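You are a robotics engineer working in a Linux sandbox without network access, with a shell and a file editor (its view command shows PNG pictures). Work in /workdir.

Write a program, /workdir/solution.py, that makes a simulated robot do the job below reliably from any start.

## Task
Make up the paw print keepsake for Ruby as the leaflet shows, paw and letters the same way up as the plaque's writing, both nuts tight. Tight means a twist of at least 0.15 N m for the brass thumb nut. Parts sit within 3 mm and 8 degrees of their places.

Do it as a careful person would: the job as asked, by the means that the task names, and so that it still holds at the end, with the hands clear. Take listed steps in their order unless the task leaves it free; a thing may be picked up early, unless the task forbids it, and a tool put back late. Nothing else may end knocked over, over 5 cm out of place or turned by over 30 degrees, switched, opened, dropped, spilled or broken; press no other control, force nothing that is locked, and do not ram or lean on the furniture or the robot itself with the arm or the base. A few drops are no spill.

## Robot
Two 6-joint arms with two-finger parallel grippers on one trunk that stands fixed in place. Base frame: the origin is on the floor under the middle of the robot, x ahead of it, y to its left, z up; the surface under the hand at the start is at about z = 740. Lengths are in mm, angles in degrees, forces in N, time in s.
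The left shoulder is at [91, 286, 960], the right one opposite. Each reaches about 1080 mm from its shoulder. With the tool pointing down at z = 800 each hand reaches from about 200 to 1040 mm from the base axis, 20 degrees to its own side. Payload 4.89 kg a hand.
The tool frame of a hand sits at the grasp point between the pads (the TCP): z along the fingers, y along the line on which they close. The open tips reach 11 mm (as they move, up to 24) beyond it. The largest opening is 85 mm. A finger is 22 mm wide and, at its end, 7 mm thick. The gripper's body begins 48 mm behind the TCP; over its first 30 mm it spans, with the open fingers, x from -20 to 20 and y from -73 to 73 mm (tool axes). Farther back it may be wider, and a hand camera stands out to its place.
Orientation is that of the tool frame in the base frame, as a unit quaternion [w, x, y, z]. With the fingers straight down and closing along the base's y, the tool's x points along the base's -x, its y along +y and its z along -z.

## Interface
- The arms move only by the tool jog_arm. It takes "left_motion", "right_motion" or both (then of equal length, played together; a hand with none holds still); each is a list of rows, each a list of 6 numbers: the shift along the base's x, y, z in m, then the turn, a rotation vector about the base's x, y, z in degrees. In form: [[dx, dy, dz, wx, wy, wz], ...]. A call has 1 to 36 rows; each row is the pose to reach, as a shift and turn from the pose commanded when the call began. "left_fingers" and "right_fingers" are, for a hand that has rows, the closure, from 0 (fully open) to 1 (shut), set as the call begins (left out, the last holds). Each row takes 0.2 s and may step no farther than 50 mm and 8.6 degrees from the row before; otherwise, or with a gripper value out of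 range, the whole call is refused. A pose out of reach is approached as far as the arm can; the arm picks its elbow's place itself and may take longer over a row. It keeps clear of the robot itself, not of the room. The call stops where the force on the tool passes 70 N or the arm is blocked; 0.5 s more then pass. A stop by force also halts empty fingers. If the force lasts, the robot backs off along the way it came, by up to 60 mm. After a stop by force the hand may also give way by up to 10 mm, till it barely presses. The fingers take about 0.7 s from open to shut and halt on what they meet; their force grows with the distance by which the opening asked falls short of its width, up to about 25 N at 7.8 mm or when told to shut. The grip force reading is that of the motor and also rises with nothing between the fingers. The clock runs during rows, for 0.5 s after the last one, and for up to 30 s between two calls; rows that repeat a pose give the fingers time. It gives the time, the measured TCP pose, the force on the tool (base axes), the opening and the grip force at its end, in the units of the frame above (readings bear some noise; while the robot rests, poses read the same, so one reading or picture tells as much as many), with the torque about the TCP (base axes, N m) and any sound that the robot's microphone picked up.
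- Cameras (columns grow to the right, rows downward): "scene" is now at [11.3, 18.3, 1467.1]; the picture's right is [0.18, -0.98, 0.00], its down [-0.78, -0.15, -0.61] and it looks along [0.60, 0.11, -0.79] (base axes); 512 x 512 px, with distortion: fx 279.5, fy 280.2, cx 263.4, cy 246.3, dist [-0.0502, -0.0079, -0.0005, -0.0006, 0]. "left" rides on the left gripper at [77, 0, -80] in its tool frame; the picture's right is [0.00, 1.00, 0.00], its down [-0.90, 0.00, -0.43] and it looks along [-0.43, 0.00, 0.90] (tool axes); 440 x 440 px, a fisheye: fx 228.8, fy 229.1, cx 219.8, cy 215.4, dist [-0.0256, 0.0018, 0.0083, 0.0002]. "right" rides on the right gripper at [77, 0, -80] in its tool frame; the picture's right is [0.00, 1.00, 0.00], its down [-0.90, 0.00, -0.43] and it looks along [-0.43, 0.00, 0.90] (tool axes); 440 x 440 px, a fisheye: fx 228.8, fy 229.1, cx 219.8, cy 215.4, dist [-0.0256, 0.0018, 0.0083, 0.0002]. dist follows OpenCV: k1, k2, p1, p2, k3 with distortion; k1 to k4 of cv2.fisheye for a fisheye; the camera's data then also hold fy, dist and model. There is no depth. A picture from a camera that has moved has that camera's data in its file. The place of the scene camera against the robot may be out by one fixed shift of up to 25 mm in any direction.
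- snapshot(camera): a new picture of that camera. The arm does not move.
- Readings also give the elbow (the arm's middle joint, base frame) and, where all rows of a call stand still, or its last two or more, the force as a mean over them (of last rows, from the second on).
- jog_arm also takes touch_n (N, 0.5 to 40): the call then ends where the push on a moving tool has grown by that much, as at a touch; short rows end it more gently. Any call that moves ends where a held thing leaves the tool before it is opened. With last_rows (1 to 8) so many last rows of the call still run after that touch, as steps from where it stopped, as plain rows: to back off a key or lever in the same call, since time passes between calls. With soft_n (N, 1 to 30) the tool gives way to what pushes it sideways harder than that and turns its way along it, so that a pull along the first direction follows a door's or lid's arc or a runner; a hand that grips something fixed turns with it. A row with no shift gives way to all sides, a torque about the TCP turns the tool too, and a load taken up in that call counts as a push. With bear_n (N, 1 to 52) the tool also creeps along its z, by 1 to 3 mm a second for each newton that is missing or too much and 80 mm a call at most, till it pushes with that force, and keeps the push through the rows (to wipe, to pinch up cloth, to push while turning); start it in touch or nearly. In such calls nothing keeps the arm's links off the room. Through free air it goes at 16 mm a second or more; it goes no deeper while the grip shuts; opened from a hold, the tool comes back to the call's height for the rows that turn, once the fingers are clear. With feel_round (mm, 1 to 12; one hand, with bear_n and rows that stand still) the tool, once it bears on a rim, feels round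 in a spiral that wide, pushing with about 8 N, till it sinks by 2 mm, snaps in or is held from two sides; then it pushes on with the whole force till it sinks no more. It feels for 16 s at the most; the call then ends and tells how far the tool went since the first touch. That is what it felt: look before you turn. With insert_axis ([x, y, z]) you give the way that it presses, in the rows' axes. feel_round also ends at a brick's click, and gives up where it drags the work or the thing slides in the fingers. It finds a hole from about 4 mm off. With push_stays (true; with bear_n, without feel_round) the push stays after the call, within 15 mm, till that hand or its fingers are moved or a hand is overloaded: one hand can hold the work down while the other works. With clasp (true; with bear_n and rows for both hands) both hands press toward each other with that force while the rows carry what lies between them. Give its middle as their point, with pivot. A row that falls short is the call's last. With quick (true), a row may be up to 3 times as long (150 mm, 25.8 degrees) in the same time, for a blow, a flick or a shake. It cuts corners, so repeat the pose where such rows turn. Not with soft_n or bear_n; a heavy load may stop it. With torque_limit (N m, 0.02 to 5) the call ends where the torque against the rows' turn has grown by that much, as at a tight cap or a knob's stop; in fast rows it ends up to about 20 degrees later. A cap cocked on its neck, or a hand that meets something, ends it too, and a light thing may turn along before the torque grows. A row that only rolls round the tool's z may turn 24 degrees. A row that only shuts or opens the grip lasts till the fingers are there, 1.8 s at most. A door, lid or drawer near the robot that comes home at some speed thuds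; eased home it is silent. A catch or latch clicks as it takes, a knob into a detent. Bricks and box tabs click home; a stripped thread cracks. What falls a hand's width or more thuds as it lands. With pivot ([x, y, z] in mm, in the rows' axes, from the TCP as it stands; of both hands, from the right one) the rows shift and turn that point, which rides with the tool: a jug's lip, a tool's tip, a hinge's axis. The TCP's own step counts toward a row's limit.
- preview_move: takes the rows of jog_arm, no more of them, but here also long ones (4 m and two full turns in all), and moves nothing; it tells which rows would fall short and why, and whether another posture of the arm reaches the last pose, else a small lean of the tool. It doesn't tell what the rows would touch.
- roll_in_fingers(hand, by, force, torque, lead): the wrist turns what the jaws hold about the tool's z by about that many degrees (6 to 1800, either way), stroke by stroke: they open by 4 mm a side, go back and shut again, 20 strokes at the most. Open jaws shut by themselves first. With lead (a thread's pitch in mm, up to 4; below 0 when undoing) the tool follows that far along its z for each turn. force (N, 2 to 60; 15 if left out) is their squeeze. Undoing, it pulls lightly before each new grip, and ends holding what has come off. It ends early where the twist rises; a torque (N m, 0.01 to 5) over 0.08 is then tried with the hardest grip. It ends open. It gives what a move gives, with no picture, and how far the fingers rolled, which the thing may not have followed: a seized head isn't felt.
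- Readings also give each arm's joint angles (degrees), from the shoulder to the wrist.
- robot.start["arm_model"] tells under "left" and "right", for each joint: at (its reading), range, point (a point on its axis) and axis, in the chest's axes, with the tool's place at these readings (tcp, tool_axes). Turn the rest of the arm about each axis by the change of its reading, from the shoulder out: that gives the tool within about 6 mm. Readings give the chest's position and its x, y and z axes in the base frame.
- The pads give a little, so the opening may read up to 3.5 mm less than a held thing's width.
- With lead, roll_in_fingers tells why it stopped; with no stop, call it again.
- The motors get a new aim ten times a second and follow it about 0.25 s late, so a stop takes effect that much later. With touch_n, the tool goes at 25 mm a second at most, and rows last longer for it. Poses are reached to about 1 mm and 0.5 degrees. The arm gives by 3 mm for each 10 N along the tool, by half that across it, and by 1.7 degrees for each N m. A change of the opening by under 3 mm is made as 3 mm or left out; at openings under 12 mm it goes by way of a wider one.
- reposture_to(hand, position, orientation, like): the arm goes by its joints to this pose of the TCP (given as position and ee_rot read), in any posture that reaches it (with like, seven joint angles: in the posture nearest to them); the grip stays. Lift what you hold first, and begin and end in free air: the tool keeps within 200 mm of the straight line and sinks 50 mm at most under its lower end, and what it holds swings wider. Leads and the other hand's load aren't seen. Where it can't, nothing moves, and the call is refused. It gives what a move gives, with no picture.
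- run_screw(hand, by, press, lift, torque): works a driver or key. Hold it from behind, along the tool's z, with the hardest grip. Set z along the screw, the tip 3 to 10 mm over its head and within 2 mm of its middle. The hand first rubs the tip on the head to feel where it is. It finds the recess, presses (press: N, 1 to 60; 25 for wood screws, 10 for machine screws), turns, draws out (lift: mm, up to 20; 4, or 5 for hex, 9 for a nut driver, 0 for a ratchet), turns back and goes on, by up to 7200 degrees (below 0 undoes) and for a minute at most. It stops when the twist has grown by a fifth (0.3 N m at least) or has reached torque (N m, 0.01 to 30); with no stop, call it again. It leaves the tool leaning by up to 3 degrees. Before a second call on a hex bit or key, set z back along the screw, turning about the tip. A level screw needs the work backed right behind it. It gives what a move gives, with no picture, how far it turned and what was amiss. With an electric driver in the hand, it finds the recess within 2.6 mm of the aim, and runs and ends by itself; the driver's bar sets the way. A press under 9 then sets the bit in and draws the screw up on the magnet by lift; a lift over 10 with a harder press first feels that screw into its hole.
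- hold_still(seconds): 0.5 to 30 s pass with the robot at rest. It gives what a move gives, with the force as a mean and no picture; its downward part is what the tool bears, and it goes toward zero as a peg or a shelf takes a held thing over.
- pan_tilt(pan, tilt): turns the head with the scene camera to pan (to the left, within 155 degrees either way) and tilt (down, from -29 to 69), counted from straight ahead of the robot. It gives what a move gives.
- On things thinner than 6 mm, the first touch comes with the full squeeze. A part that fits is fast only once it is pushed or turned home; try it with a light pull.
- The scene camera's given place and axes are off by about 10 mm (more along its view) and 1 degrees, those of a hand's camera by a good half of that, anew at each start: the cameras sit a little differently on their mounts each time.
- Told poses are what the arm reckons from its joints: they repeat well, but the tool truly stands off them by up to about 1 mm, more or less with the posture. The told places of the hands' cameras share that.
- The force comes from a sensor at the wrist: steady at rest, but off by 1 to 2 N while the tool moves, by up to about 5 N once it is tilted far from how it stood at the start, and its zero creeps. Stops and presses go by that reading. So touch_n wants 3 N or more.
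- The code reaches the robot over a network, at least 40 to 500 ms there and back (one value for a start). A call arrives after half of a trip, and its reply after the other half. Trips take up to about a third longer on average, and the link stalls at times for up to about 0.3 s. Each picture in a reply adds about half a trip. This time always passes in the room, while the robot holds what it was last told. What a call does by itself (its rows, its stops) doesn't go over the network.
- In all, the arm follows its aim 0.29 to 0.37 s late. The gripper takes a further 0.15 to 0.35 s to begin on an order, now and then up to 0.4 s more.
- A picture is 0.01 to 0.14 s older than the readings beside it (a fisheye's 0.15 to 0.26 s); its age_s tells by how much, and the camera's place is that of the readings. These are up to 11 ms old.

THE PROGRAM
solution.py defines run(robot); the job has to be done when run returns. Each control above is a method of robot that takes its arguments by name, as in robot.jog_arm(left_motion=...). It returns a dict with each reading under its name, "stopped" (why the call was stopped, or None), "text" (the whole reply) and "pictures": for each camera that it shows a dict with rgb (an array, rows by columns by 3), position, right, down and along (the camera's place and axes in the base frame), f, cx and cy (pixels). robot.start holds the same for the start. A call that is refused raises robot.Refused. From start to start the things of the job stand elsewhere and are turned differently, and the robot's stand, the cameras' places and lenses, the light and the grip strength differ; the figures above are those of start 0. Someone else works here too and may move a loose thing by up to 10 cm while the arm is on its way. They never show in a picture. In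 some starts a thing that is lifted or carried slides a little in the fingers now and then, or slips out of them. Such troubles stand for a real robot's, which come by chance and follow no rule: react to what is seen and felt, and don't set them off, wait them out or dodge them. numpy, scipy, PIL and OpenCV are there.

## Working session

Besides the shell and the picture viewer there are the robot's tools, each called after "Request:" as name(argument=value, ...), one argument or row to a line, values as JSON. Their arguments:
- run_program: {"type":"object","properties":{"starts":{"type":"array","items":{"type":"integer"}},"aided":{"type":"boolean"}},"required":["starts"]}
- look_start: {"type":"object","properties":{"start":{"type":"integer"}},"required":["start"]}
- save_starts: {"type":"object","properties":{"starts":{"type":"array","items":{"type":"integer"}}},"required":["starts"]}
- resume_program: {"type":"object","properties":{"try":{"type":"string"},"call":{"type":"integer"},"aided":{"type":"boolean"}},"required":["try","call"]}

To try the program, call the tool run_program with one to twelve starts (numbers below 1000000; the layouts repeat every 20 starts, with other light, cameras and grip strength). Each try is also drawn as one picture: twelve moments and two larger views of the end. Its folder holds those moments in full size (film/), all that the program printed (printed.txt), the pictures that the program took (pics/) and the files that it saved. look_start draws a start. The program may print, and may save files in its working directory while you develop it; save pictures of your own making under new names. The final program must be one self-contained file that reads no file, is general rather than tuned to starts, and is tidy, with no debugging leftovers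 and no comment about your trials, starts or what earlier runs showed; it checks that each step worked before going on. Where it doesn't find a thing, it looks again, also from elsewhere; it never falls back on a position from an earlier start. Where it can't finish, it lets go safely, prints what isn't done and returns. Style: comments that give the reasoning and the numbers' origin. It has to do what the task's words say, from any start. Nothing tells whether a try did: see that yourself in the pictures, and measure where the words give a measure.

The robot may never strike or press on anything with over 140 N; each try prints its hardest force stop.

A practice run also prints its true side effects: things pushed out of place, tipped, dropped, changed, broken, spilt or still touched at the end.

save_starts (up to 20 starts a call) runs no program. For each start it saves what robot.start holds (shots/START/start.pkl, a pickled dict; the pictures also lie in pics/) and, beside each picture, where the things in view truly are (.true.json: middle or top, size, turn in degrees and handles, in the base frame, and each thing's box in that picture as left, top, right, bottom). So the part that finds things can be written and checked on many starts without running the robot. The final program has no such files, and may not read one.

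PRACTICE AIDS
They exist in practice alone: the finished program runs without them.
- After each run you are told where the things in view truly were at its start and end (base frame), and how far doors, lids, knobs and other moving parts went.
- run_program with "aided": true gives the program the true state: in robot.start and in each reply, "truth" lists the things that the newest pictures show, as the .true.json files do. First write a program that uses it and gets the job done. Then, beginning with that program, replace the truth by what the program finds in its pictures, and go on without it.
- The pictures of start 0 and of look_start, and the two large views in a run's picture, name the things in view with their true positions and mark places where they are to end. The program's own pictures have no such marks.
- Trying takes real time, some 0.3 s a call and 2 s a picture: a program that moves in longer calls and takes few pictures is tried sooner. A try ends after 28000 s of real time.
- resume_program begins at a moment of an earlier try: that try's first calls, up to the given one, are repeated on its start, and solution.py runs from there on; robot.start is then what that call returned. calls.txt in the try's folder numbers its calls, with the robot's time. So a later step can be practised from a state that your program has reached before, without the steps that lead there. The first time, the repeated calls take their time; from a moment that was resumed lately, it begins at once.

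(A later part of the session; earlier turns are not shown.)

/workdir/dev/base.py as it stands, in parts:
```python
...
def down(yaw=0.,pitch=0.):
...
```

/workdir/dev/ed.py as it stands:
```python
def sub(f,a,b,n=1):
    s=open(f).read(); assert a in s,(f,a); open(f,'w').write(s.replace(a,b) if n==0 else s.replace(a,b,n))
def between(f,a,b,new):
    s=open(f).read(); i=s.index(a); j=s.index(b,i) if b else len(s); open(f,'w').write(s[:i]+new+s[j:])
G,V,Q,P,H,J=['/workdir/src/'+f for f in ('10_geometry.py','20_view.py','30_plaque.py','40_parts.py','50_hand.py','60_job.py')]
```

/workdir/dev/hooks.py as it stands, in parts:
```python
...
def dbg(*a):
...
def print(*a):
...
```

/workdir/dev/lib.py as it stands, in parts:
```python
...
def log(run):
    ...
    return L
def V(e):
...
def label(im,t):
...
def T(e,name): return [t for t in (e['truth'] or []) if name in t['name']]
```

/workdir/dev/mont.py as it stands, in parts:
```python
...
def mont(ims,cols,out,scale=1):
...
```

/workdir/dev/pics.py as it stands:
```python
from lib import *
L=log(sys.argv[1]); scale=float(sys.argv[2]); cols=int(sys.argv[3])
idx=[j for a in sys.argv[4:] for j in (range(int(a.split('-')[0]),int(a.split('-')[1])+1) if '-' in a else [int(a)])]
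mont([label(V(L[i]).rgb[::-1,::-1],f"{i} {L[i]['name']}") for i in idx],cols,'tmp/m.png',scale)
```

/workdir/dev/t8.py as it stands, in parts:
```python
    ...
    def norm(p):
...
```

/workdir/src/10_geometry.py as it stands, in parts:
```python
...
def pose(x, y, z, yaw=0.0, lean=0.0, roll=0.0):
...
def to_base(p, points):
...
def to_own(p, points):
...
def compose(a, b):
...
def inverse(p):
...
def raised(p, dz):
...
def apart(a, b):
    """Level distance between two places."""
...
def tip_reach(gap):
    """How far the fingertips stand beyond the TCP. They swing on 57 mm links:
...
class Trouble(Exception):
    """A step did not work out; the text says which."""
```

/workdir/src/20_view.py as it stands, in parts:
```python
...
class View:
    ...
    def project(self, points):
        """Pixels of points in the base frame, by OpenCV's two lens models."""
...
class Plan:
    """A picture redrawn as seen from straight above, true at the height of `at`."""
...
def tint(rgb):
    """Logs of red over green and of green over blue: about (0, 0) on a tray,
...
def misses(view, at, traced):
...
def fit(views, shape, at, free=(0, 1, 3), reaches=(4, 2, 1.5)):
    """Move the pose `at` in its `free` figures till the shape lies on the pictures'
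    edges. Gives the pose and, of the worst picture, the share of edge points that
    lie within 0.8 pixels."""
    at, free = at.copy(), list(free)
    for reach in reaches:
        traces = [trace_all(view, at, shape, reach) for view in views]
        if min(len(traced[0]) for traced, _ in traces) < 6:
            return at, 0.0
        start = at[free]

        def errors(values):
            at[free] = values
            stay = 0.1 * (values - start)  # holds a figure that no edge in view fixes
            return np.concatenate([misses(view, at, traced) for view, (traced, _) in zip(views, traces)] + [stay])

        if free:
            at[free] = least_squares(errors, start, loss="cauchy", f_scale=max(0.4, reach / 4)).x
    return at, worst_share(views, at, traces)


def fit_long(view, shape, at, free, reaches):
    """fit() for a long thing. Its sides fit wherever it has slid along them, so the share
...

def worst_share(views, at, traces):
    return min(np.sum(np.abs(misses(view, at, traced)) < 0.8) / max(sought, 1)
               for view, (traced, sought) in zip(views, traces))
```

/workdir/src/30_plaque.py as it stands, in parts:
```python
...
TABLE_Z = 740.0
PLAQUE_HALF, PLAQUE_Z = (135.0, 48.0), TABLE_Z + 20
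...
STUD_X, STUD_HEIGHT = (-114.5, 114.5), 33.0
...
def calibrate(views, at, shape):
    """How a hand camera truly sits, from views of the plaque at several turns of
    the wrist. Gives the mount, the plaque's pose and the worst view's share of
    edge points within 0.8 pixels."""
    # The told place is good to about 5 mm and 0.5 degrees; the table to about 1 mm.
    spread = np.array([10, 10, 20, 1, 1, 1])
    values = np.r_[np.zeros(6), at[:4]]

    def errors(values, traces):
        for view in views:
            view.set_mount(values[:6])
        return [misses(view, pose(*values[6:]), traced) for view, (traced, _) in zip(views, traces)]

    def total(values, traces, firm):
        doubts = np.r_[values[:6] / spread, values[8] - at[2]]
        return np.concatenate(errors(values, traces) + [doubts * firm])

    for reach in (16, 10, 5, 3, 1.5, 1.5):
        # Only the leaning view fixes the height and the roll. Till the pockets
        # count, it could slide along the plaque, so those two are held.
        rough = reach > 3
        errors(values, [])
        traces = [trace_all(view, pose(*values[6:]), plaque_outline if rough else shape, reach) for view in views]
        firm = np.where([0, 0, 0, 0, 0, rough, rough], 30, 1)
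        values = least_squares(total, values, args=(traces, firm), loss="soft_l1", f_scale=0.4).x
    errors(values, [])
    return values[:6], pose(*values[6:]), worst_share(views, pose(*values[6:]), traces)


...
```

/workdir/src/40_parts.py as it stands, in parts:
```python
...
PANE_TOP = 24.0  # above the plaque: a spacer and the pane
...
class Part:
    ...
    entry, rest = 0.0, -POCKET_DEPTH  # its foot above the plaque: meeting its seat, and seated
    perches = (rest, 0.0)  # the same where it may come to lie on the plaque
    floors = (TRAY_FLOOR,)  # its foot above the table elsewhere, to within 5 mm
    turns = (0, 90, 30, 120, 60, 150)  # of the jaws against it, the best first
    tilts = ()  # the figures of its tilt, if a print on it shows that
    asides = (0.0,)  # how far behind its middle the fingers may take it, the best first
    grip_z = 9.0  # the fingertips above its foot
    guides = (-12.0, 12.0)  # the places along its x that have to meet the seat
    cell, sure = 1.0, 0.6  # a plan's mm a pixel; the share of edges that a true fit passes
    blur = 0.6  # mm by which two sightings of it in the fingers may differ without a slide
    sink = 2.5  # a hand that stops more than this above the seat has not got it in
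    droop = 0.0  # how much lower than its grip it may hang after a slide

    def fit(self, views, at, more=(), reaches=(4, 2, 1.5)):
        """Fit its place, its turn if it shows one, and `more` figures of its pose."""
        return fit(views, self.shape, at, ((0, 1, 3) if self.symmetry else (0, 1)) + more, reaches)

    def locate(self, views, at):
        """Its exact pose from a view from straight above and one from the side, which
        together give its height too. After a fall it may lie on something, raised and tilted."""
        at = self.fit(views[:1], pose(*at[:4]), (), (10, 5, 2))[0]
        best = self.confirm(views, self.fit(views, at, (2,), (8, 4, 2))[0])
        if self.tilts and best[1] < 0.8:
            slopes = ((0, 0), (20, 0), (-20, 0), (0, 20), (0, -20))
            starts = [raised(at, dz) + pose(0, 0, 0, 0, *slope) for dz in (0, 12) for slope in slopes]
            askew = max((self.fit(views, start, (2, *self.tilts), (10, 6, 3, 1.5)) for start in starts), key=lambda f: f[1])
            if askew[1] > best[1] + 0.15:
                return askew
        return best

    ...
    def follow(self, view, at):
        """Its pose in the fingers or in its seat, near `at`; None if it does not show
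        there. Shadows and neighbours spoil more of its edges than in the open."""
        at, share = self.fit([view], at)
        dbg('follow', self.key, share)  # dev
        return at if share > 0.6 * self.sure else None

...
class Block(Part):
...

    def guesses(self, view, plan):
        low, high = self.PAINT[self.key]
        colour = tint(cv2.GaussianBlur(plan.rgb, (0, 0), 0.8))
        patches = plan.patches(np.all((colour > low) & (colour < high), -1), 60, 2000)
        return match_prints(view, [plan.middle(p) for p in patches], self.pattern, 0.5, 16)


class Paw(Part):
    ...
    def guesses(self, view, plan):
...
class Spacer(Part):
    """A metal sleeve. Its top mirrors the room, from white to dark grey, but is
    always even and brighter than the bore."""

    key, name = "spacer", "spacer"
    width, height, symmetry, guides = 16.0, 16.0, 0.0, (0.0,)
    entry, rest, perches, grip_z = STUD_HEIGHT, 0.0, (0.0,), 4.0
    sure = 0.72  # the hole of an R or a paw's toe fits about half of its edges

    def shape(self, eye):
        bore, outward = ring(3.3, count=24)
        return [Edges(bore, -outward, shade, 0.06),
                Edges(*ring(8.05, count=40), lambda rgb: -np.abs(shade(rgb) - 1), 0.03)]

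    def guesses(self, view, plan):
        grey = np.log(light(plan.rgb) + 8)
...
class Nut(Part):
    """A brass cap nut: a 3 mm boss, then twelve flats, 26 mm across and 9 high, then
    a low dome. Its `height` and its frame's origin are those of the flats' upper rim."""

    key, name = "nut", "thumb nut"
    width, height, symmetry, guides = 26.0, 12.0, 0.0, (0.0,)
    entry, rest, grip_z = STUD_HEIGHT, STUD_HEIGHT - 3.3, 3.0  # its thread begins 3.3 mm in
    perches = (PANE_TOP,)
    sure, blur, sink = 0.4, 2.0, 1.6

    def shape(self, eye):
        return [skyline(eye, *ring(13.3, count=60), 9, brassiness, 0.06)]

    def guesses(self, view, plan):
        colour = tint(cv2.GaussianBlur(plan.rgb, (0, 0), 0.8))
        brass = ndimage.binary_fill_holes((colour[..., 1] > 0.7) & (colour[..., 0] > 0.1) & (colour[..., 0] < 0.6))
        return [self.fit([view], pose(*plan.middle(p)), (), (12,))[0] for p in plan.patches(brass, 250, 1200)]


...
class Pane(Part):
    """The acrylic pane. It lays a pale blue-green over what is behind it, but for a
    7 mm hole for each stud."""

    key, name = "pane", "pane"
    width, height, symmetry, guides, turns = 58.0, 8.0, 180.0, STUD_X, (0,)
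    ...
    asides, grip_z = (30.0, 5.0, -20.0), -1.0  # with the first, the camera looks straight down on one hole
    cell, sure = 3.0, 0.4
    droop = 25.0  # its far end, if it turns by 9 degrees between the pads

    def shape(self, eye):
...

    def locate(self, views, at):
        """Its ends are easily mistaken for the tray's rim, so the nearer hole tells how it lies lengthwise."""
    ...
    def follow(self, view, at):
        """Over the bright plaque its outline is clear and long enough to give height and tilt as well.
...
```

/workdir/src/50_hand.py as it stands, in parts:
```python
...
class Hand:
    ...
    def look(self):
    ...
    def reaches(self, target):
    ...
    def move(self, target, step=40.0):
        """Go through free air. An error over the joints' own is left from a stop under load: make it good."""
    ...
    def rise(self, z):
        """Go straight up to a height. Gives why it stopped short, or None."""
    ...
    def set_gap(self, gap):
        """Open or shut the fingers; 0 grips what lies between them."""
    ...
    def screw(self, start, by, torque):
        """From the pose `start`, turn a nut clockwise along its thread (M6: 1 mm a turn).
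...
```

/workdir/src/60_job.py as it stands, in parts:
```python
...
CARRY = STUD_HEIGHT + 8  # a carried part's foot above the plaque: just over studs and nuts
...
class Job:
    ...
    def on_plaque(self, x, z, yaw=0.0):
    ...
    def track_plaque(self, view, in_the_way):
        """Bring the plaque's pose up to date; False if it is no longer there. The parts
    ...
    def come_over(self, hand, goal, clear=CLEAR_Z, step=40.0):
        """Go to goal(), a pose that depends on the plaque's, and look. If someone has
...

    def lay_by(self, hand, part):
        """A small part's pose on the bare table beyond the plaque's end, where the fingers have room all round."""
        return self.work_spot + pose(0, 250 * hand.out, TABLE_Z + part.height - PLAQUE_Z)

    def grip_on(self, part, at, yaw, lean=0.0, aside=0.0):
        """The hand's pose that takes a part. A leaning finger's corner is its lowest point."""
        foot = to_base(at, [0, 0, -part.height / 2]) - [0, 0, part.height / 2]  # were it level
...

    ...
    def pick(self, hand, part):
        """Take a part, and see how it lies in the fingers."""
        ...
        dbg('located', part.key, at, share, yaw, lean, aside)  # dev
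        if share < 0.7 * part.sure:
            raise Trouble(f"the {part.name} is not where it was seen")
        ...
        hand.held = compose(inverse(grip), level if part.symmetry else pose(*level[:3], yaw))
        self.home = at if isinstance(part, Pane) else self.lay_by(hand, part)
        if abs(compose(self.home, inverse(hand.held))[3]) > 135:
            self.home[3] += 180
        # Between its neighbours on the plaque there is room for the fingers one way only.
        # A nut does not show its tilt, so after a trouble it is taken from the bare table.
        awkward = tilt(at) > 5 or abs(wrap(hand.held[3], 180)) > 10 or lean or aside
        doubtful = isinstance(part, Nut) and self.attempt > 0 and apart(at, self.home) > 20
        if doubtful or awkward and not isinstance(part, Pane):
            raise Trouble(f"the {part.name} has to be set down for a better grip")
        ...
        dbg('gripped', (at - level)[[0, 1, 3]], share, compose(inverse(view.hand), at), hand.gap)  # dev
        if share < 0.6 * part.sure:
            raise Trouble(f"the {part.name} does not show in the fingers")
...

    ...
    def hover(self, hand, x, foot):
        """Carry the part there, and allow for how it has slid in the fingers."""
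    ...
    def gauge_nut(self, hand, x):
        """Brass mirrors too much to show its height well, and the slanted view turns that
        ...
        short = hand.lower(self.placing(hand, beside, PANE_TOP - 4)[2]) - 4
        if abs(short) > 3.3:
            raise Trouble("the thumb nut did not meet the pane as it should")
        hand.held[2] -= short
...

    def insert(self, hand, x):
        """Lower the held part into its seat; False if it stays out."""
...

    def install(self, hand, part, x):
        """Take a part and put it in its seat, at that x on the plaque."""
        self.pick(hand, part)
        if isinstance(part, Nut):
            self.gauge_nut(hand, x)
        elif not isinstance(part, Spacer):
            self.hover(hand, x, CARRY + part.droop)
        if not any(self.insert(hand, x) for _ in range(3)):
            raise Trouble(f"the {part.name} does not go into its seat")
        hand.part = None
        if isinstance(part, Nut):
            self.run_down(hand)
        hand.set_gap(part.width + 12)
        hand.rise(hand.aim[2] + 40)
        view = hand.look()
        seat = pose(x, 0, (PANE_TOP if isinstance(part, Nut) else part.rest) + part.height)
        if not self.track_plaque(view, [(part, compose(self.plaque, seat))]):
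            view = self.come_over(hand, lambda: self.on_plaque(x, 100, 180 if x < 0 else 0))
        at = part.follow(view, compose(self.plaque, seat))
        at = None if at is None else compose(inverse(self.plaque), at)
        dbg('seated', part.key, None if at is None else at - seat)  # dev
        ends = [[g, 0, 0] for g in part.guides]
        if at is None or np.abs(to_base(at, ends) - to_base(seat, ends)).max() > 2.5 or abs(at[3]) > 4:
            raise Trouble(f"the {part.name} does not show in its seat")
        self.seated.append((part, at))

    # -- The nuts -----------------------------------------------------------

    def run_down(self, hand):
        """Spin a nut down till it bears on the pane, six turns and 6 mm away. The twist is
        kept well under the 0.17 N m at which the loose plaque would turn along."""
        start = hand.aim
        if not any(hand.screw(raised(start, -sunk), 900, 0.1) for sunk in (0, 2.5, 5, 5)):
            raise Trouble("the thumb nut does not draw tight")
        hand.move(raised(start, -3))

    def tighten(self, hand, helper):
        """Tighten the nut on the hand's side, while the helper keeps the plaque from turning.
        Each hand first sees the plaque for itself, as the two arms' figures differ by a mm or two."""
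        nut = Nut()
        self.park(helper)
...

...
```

View /workdir/tmp/a.png

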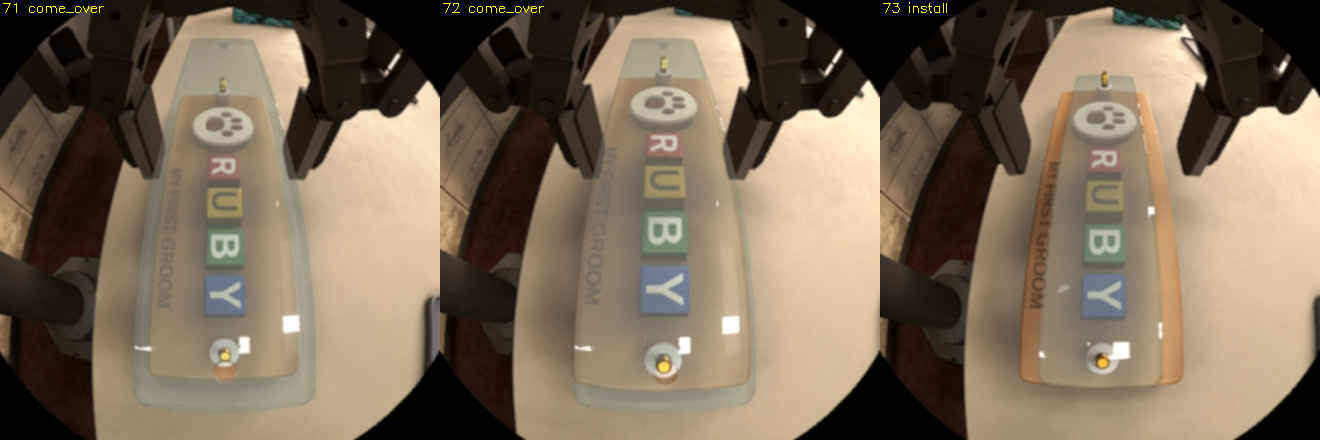

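View /workdir/tmp/m.png

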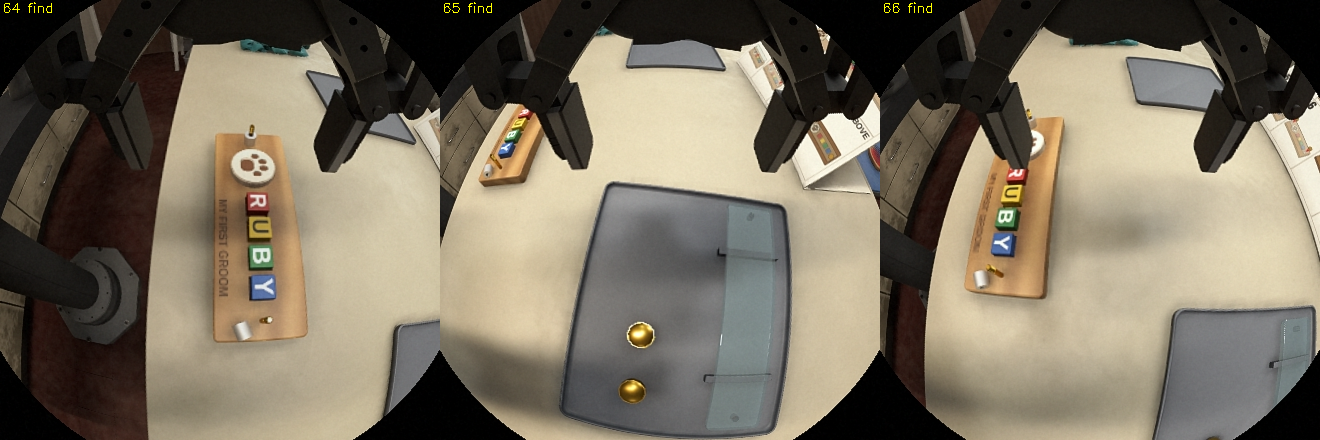

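```bash
cd /workdir; python3 dev/pics.py 037_start313 0.9 3 81 86 87; cp tmp/m.png tmp/a.png;  python3 dev/pics.py 037_start300 0.9 3 90 91 93; cat dev/drop.py; cat > dev/t31.py <<'E'
from lib import *
L=log('037_start313')
for i in (80,81):
    e=L[i]; v=V(e); print(v.hand,[(t['centre']) for t in T(e,'nut')])
n=Nut(); plan=Plan(v,pose(*v.eye[:2],756),(220,220),1.0)
g=n.guesses(v,plan); print(g,[n.fit([v],a,(),(6,4,3,1.5)) for a in g])
E
python3 dev/t31.py
```

```text
NAMES={'paw':'paw','R':'red','U':'yellow','B':'green','Y':'blue','spacer':'spacer','nut':'thumb','pane':'pane'}
RNG=np.random.default_rng()
def drop_on_way(job,hand,x,f=None):
    part=hand.part
    goal=job.placing(hand,x,CARRY+part.droop)
    hand.rise(job.carrying(hand))
    start=hand.aim; f=RNG.uniform(0,1) if f is None else f
    n=int(apart(start,goal)/25); way=goal-start
    n=max(n,int(abs(way[3])/7)+1)
    hand.go(start+f*way,25)
    hand.play([start+min(1,f+k/n)*way for k in (0.4,1.4,2.4,3.4)],**{f"{hand.side}_fingers":float(1-(part.width+6)/85)})
    hand.play([hand.aim]*3)
    return hand.aim.copy()
def gather(self):
    self.insist(self.left,self.survey); self.insist(self.left,self.bring_plaque)
    def one(hand,part,x):
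        for rep in range(3 if part.key in('paw','pane') else 2):
            try: self.pick(hand,part)
            except Trouble as t: dbg('NOPICK',part.key,t); self.let_go(hand); return
            at=drop_on_way(self,hand,x); hand.part=None; hand.rise(880); hand.set_gap(85)
            hand.travel(hand.within_reach(pose(at[0],at[1]-55*hand.out,915,hand.yaw))); hand.look()
            ts=[t for t in LOG[-1]['truth'] if NAMES[part.key] in t['name']]
            if not ts: dbg('LOST',part.key); return
            t=min(ts,key=lambda t:apart(t['centre'],at)); c=t['centre']; i=len(LOG)-1
            yaw=hand.yaw if not part.symmetry else min((wrap(t['yaw']+k) for k in (0,180)),key=lambda y:abs(y-hand.yaw))
            yaw=np.clip(yaw,-135,135)
            hand.travel(hand.within_reach(pose(*to_base(pose(*c,yaw),[77,0,0])[:2],CLEAR_Z+10,yaw))); hand.look()
            hand.travel(hand.within_reach(raised(self.grip_on(part,pose(c[0],c[1],c[2]+part.height/2),yaw,0),40)),CLEAR_Z+10); hand.look()
            dbg('DROP',part.key,i,c,t['yaw'],t['tilt'],round(apart(c,at)))
            if t['tilt']>3: return
    for part in [Paw()]+[Block(l) for l in 'RUBY']: one(self.left,part,POCKET_X[part.key])
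    self.park(self.left); self.insist(self.right,self.calibrate)
    for part,x in [(Spacer(),STUD_X[0]),(Nut(),STUD_X[1]),(Pane(),0.0)]: one(self.right,part,x)
Job.run=gather
[568.62  55.77 828.22  89.7   -0.1   -0.01] [[797.0, -344.0, 751.0], [569.0, 58.0, 804.0]]
[ 530.88 -206.79  915.07   89.64   -0.06   -0.29] [[797.0, -344.0, 751.0], [567.0, -282.0, 747.0]]
[array([ 565.56, -283.67,  756.  ,    0.  ,    0.  ,    0.  ])] [(array([ 564.25, -282.56,  756.  ,    0.  ,    0.  ,    0.  ]), np.float64(0.38333333333333336))]
```

View /workdir/tmp/a.png

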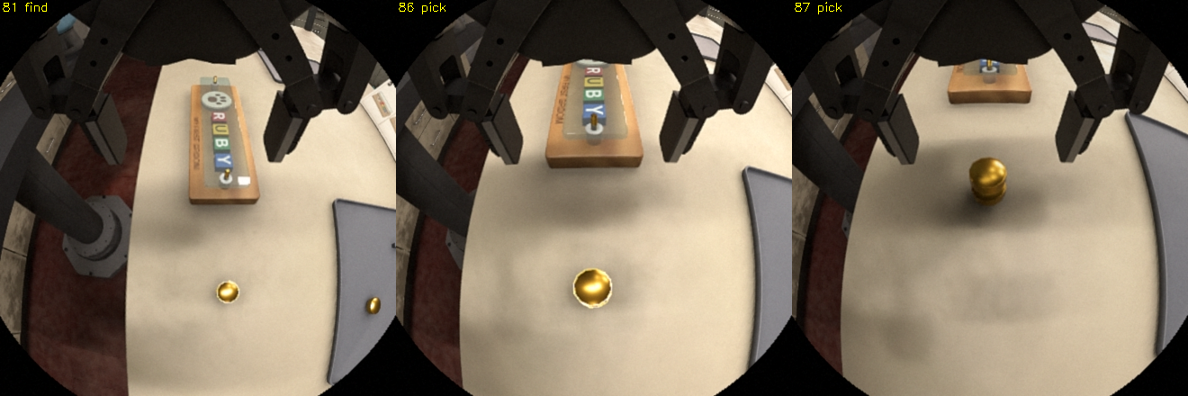

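View /workdir/tmp/m.png

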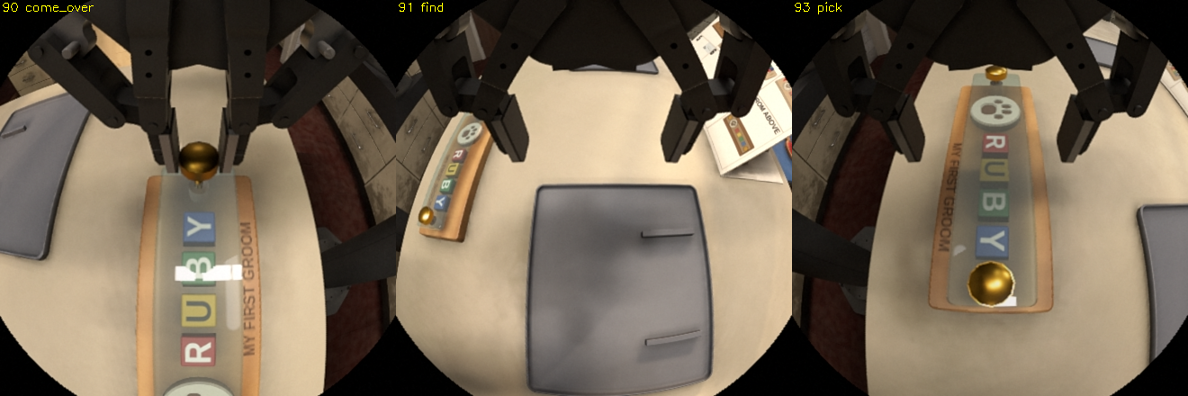

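```bash
cd /workdir; python3 - <<'E'
exec(open('dev/ed.py').read())
sub(V,'''    edges. Gives the pose and, of the worst picture, the share of edge points that
    lie within 0.8 pixels."""''','''    edges. Gives the pose and, of the worst picture, the share of edge points that
    lie within about half of the last reach (pixels)."""''')
sub(V,"    return at, worst_share(views, at, traces)\n\n\ndef fit_long","    return at, worst_share(views, at, traces, reaches[-1])\n\n\ndef fit_long")
sub(V,"def worst_share(views, at, traces):\n    return min(np.sum(np.abs(misses(view, at, traced)) < 0.8) / max(sought, 1)","def worst_share(views, at, traces, reach):\n    return min(np.sum(np.abs(misses(view, at, traced)) < 0.53 * reach) / max(sought, 1)")
sub(Q,"worst_share(views, pose(*values[6:]), traces)","worst_share(views, pose(*values[6:]), traces, reach)")
sub(Q,'''Gives the mount, the plaque's pose and the worst view's share of
    edge points within 0.8 pixels."""''','''Gives the mount, the plaque's pose and a share as fit() does."""''')
E
cat > dev/t32.py <<'E'
from lib import *
from multiprocessing import Pool
def one(run):
    L=log(run); n=Nut(); out=[]
    for i,e in enumerate(L):
        if e['side']!='right' or e['name'] not in('find','install'): continue
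        if not any(k=='pane' for k,_ in e['seated']) and not (e['name']=='install' and len(e['seated'])==7): continue
        v=V(e); ts=[np.array(t['centre']) for t in T(e,'nut')]
        if e['name']=='install':
            for x in STUD_X:
                at=compose(e['plaque'],pose(x,0,36))
                if apart(at,v.eye)>130: continue
                a,s=n.fit([v],at); out.append(('seat',any(apart(t,at)<8 for t in ts),s,fit([v],n.shape,a,(),(3,))[1],run,i,a[:2]))
            continue
        for z in (756,796):
            for g in n.guesses(v,Plan(v,pose(*v.eye[:2],z),(220,220),1.0)):
                a,s=n.fit([v],g,(),(6,4,3,1.5))
                if (np.abs(to_own(e['plaque'],a[:3])[:2])<PLAQUE_HALF).all()!=(z>780): continue
                true=any(np.linalg.norm(v.project(t+[0,0,5])-v.project(a[:3]))<10 for t in ts)
                out.append(('find',true,s,fit([v],n.shape,a,(),(3,))[1],run,i,to_own(e['plaque'],a[:3])[:2]))
    return out
runs=[os.path.basename(d) for d in sorted(glob.glob('runs/03[067]_*'))]
R=sum(Pool(6).map(one,runs),[])
for kind in('find','seat'):
  for tr in(True,False):
    r=[x for x in R if x[0]==kind and x[1]==tr]
    print(kind,tr,len(r),np.percentile([x[2] for x in r],[0,5,25,50,95,100]),np.percentile([x[3] for x in r],[0,5,25,50,95,100]))
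    for x in sorted(r,key=lambda x:x[3]*(1 if tr else -1))[:5]: print('    ',round(x[2],2),round(x[3],2),*x[4:])
E
nproc; timeout 550 python3 dev/t32.py
```

```text
2
find True 157 [0.33 0.4  0.58 0.77 1.   1.  ] [0.42 0.5  0.67 0.9  1.   1.  ]
     0.37 0.42 037_start300 95 [238.31   3.08]
     0.33 0.43 037_start300 108 [239.26   2.71]
     0.38 0.47 036_start231 245 [-139.88    0.14]
     0.4 0.47 036_start231 277 [-136.87    5.11]
     0.38 0.48 036_start231 205 [-140.35    4.04]Traceback (most recent call last):
  File "/workdir/dev/t32.py", line 27, in <module>
    print(kind,tr,len(r),np.percentile([x[2] for x in r],[0,5,25,50,95,100]),np.percentile([x[3] for x in r],[0,5,25,50,95,100]))
                         ~~~~~~~~~~~~~^^^^^^^^^^^^^^^^^^^^^^^^^^^^^^^^^^^^^^
    return _quantile_unchecked(
        a, q, axis, out, overwrite_input, method, keepdims, weights)
    return _ureduce(a,
                    func=_quantile_ureduce_func,
    ...<5 lines>...
                    overwrite_input=overwrite_input,
                    method=method)
    r = func(a, **kwargs)
    result = _quantile(arr,
                       quantiles=q,
    ...<2 lines>...
                       out=out,
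                       weights=wgt)
    slices_having_nans = np.isnan(arr[-1, ...])
                                  ~~~^^^^^^^^^
IndexError: index -1 is out of bounds for axis 0 with size 0
```

```bash
cd /workdir; sed -i "s/^for kind in('find','seat'):/for kind in('seat',):/; s/e\['name'\] not in('find','install')/e['name'] not in('install',)/; s/if apart(at,v.eye)>130: continue/if apart(at,v.eye)>230: continue/" dev/t32.py; timeout 550 python3 dev/t32.py
```

```text
seat True 53 [0.   0.   0.48 0.87 1.   1.  ] [0.   0.   0.67 1.   1.   1.  ]
     0.0 0.0 030_start206 88 [627.79 195.53]
     0.0 0.0 030_start209 96 [586.12 208.66]
     0.0 0.0 030_start210 88 [598.47 301.66]
     0.0 0.0 030_start212 112 [563.45 191.65]
     0.0 0.0 030_start217 97 [585.79 211.59]
seat False 79 [0.   0.   0.   0.   0.08 0.15] [0.   0.   0.   0.   0.1  0.18]
     0.15 0.18 037_start302 72 [540.27 187.68]
     0.1 0.12 030_start218 113 [636.64 -77.64]
     0.08 0.12 037_start303 78 [628.04 -45.94]
     0.1 0.1 030_start206 72 [622.69 -32.64]
     0.12 0.1 030_start216 72 [578.36 -30.11]
```

```bash
cd /workdir; python3 - <<'E'
exec(open('dev/ed.py').read())
sub(V,'''lie within about half of the last reach (pixels)."""''','''lie within 0.8 pixels."""''')
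sub(V,"worst_share(views, at, traces, reaches[-1])","worst_share(views, at, traces)")
sub(V,"def worst_share(views, at, traces, reach):\n    return min(np.sum(np.abs(misses(view, at, traced)) < 0.53 * reach)","def worst_share(views, at, traces):\n    return min(np.sum(np.abs(misses(view, at, traced)) < 0.8)")
sub(Q,"worst_share(views, pose(*values[6:]), traces, reach)","worst_share(views, pose(*values[6:]), traces)")
sub(P,'''    cell, sure = 1.0, 0.6  # a plan's mm a pixel; the share of edges that a true fit passes
''','''    cell = 1.0  # a plan's mm a pixel
    sure, fair = 0.6, 0.38  # the share of its edges that must fit: anywhere, and where it is known to be
''')
sub(P,"return at if share > 0.6 * self.sure else None","return at if share > self.fair else None")
sub(P,"    sure = 0.72  # the hole","    sure, fair = 0.72, 0.45  # the hole")
sub(P,'''    sure, blur, sink = 0.4, 2.0, 1.6
''','''    sure, fair = 0.25, 0.22  # a lit rim is white; a bare stud fits 0.15 at the most
    blur, sink = 2.0, 1.6
''')
sub(P,'''    def guesses(self, view, plan):
        colour = tint(cv2.GaussianBlur(plan.rgb, (0, 0), 0.8))
        brass =''','''    def locate(self, views, at):
        """Seen from the side, its dome stands over the rim's far side and makes it seem 2 mm higher."""
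        at, share = super().locate(views, at)
        return raised(at, -2), share

    def guesses(self, view, plan):
        colour = tint(cv2.GaussianBlur(plan.rgb, (0, 0), 0.8))
        brass =''')
sub(P,"    cell, sure = 3.0, 0.4\n","    cell, sure, fair = 3.0, 0.4, 0.26\n")
sub(J,"if share < 0.7 * part.sure:","if share < part.fair:")
sub(J,"if share < 0.6 * part.sure:","if share < part.fair:")
between(J,'    def lay_by(','    def grip_on(','''    def lay_by(self, hand, part):
        """A small part's pose on the bare table beyond the plaque's end, where the fingers have
        room all round. Each try has its own spot, as its twin may still lie on the last one."""
        return self.work_spot + pose(0, (240 + 45 * (self.attempt % 3)) * hand.out, TABLE_Z + part.height - PLAQUE_Z)

''')
sub(J,'''        self.home = at if isinstance(part, Pane) else self.lay_by(hand, part)
''','''        # A nut does not show its tilt, so after a trouble it is taken only from where it was set down.
        doubtful = isinstance(part, Nut) and self.attempt > 0 and apart(at, self.home) > 20
        self.home = at if isinstance(part, Pane) else self.lay_by(hand, part)
''')
sub(J,'''        # A nut does not show its tilt, so after a trouble it is taken from the bare table.
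''','')
sub(J,'''        doubtful = isinstance(part, Nut) and self.attempt > 0 and apart(at, self.home) > 20
        if doubtful''','''        if doubtful''')
sub(J,"        if abs(short) > 3.3:\n","        if not -3.3 < short < 5:\n")
between(J,'    def install(','    def tighten(','''    def install(self, hand, part, x):
        """Take a part and put it in its seat, at that x on the plaque."""
        self.pick(hand, part)
        if isinstance(part, Nut):
            self.gauge_nut(hand, x)
        elif not isinstance(part, Spacer):
            self.hover(hand, x, CARRY + part.droop)
        if not any(self.insert(hand, x) for _ in range(3)):
            raise Trouble(f"the {part.name} does not go into its seat")
        hand.part = None
        if isinstance(part, Nut):
            self.run_down(hand, part)
        hand.set_gap(part.width + 12)
        hand.rise(hand.aim[2] + 40)
        self.inspect(hand, part, pose(x, 0, (PANE_TOP if isinstance(part, Nut) else part.rest) + part.height))

    def inspect(self, hand, part, seat):
        """See that a part lies in its seat. Glare or an edge behind it may spoil a view, so there are three."""
        start, ends = hand.aim, [[g, 0, 0] for g in part.guides]
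        for back in (0, 30, -30):
            hand.move(compose(start, pose(-back, 0, abs(back) / 2)))
            view = hand.look()
            if not self.track_plaque(view, [(part, compose(self.plaque, seat))]):
                view = self.come_over(hand, lambda: self.on_plaque(seat[0], 100, 180 if seat[0] < 0 else 0))
            at = part.follow(view, compose(self.plaque, seat))
            at = None if at is None else compose(inverse(self.plaque), at)
            dbg('seated', part.key, None if at is None else at - seat)  # dev
            if at is not None and np.abs(to_base(at, ends) - to_base(seat, ends)).max() < 2.5 and abs(at[3]) < 4:
                self.seated.append((part, at))
                return
        raise Trouble(f"the {part.name} does not show in its seat")

    # -- The nuts -----------------------------------------------------------

    def run_down(self, hand, nut):
        """Spin a nut down till it bears on the pane, six turns and 6 mm away. The twist is
        kept well under the 0.17 N m at which the loose plaque would turn along."""
        # Half a turn catches the thread. Then the fingers take the flats' whole height, as from
        # higher up they would slip over the dome; two turns bring their tips to 2 mm off the pane.
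        low = pose(*compose(hand.pose, hand.held)[:2], PLAQUE_Z + PANE_TOP + 4 + tip_reach(nut.width), hand.aim[3])
        hand.screw(hand.aim, 180, 0.1)
        for _ in range(6):
            hand.set_gap(nut.width + 15)
            if hand.screw(low, 720, 0.1):
                return
        raise Trouble("the thumb nut does not draw tight")

''')
E
grep -n "self.home" src/60_job.py | head; grep -h "screw" runs/037_start30[1-4]/dbg.txt | cut -c1-130 | head -8
```

```text
19:        self.home = None  # where the part in hand is to be set down if it can't be seated
261:        doubtful = isinstance(part, Nut) and self.attempt > 0 and apart(at, self.home) > 20
262:        self.home = at if isinstance(part, Pane) else self.lay_by(hand, part)
263:        if abs(compose(self.home, inverse(hand.held))[3]) > 135:
264:            self.home[3] += 180
279:            back, high = compose(self.home, inverse(hand.held)), self.carrying(hand)
[660 #82 c331] screw 900 0.1 [   1.53    0.35   -0.91 -180.42    0.07   -0.71] 900.0 40.7 None
[724 #82 c334] screw 900 0.1 [  -0.87    0.65   -1.01 -179.28    0.06    0.59] 900.0 40.7 None
[761 #82 c337] screw 900 0.1 [   0.33    0.25   -1.11 -133.02    0.08   -0.13] 324.0 40.5 the twist at the wrist rose to the torqu
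[886 #90 c372] screw 900 0.1 [-0.99  0.39 -0.08  0.46 -0.78  0.26] 900.0 40.7 None
[952 #90 c374] screw 900 0.1 [-0.99  0.69 -0.68  0.14 -0.7   0.17] 900.0 40.5 None
[990 #90 c376] screw 900 0.1 [ 0.01  0.29 -0.08 41.65  0.11  0.18] 344.0 39.6 the twist at the wrist rose to the torque asked for
[703 #79 c316] screw 900 0.1 [   1.17    1.03   -0.71 -180.2    -0.49    0.16] 900.0 40.3 None
[766 #79 c319] screw 900 0.1 [   1.07    0.93   -3.11 -179.71    0.32    0.  ] 900.0 40.3 None
```

```bash
cd /workdir; python3 - <<'E'
exec(open('dev/ed.py').read())
sub(P,'"""Seen from the side, its dome stands over the rim\'s far side and makes it seem 2 mm higher."""','"""From the side it seems 2 mm higher than touch shows it to be."""')
sub(J,'''            if hand.screw(low, 720, 0.1):
                return
''','''            if hand.screw(low, 720, 0.1):
                return hand.move(low)
''')
E
grep -h -E "DROP|LOST|NOPICK" runs/034*/dbg.txt | sed 's/^\[[^]]*\] //' | awk '{k=$2; if(k~/^[RUBY]$/)k="block"; t=$(NF-1); c=(t<3)?"flat":(t<60)?"tilted":(t<120)?"side":"over"; n[k" "c]++} END{for(i in n)print i,n[i]}' | sort; for d in runs/034*; do grep -E "DROP (spacer|nut|[RUBY] )" $d/dbg.txt | awk -v d=$d '$(NF-1)>60{print substr(d,10),$5,$6,$7,$8,$9,$10,$11,$12}'; done; grep -h "left the tool" runs/0*/dbg.txt | grep -c STOP
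```

```text
block flat 14
block over 9
block side 9
block tilted 2
nut flat 3
nut over 4
nut tilted 1
pane flat 3
pane over 3
pane tilted 3
paw flat 5
paw over 2
paw tilted 3
spacer flat 7
spacer over 2
spacer side 1
start211 U 50 [724.0, 225.0, 752.0] -75.0 90 94
start211 B 57 [692.0, 101.0, 752.0] -24.0 90 77
start213 R 32 [765.0, 193.0, 756.0] -111.0 90 89
start213 Y 61 [706.0, 154.0, 752.0] -61.0 90 123
start213 spacer 80 [661.0, 41.0, 747.0] 145.0 90 47
start219 R 41 [684.0, 237.0, 752.0] -101.0 90 56
start219 Y 67 [830.0, 370.0, 756.0] -86.0 90 93
start220 U 38 [702.0, 336.0, 752.0] -110.0 90 69
start220 B 52 [565.0, 3.0, 772.0] -113.0 90 20
start220 nut 94 [699.0, -130.0, 747.0] 1.0 180 58
start223 U 41 [613.0, 80.0, 769.0] -119.0 90 29
7
```

```bash
cd /workdir; python3 - <<'E'
import glob,re,collections
C=collections.defaultdict(list)
for f in sorted(glob.glob('runs/034*/dbg.txt')):
    for l in open(f):
        m=re.search(r'DROP (\w+) (\d+) \[(.*)\] (\S+) (\S+) (\S+)',l)
        if m: C['block' if m[1] in 'RUBY' else m[1]].append((m[5],m[6]))
for k,v in C.items(): print(k,' '.join(f'{a}/{b}' for a,b in sorted(v,key=lambda x:float(x[0]))))
E
for f in $(grep -l "left the tool" runs/0*/dbg.txt); do echo $f $(grep -B3 "STOP.*left the tool" $f | grep -oE "(located|gripped|hover|follow|gauge) \w*|stopped in row [0-9]+" | tr '\n' ' '); done; grep -l "slipped out" runs/0*/dbg.txt
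```

```text
paw 0/45 0/67 0/1 0/1 0/1 14/10 26/84 30/81
block 0/77 0/1 0/70 0/158 0/36 0/67 0/88 0/115 0/20 0/61 0/67 0/89 0/71 0/22 25/4 45/5 90/94 90/77 90/89 90/123 90/56 90/93 90/69 90/20 90/29
spacer 0/82 0/39 0/67 0/68 0/74 0/86 0/76 90/47
nut 0/44 0/84 0/39 18/44 180/58
pane 0/112 0/81 2/69 8/78 16/69 21/72
runs/018_start102/dbg.txt located pane gripped stopped in row 22
runs/022_start145/dbg.txt located pane gripped stopped in row 6
runs/030_start208/dbg.txt located paw gripped stopped in row 6
runs/034_start213/dbg.txt located nut gripped stopped in row 6
runs/034_start219/dbg.txt located paw gripped stopped in row 7
runs/037_start305/dbg.txt located spacer gripped stopped in row 6
runs/037_start318/dbg.txt located pane gripped stopped in row 7
```

```bash
cd /workdir; cat > dev/t33.py <<'E'
from lib import *
ims=[]
for run,i,name,z in [('034_start213',80,'spacer',0),('034_start211',50,'yellow',0),('034_start213',32,'red',0),('034_start220',52,'green',0)]:
    L=log(run); c=None
    for k in range(3):
        e=L[i+k]; v=V(e)
        if c is None: c=np.array([t for t in T(e,name) if t['tilt']>60][0]['centre'],float)
        p=v.project(c).astype(int); b=45
        im=np.pad(v.rgb,((b,b),(b,b),(0,0)))[p[1]:p[1]+2*b,p[0]:p[0]+2*b][::-1,::-1]
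        ims.append(label(cv2.resize(im,None,fx=2.4,fy=2.4,interpolation=cv2.INTER_CUBIC),f'{name} {k}'))
mont(ims,6,'tmp/m.png',1.0)
E
python3 dev/t33.py
```

```text
(no output)
```

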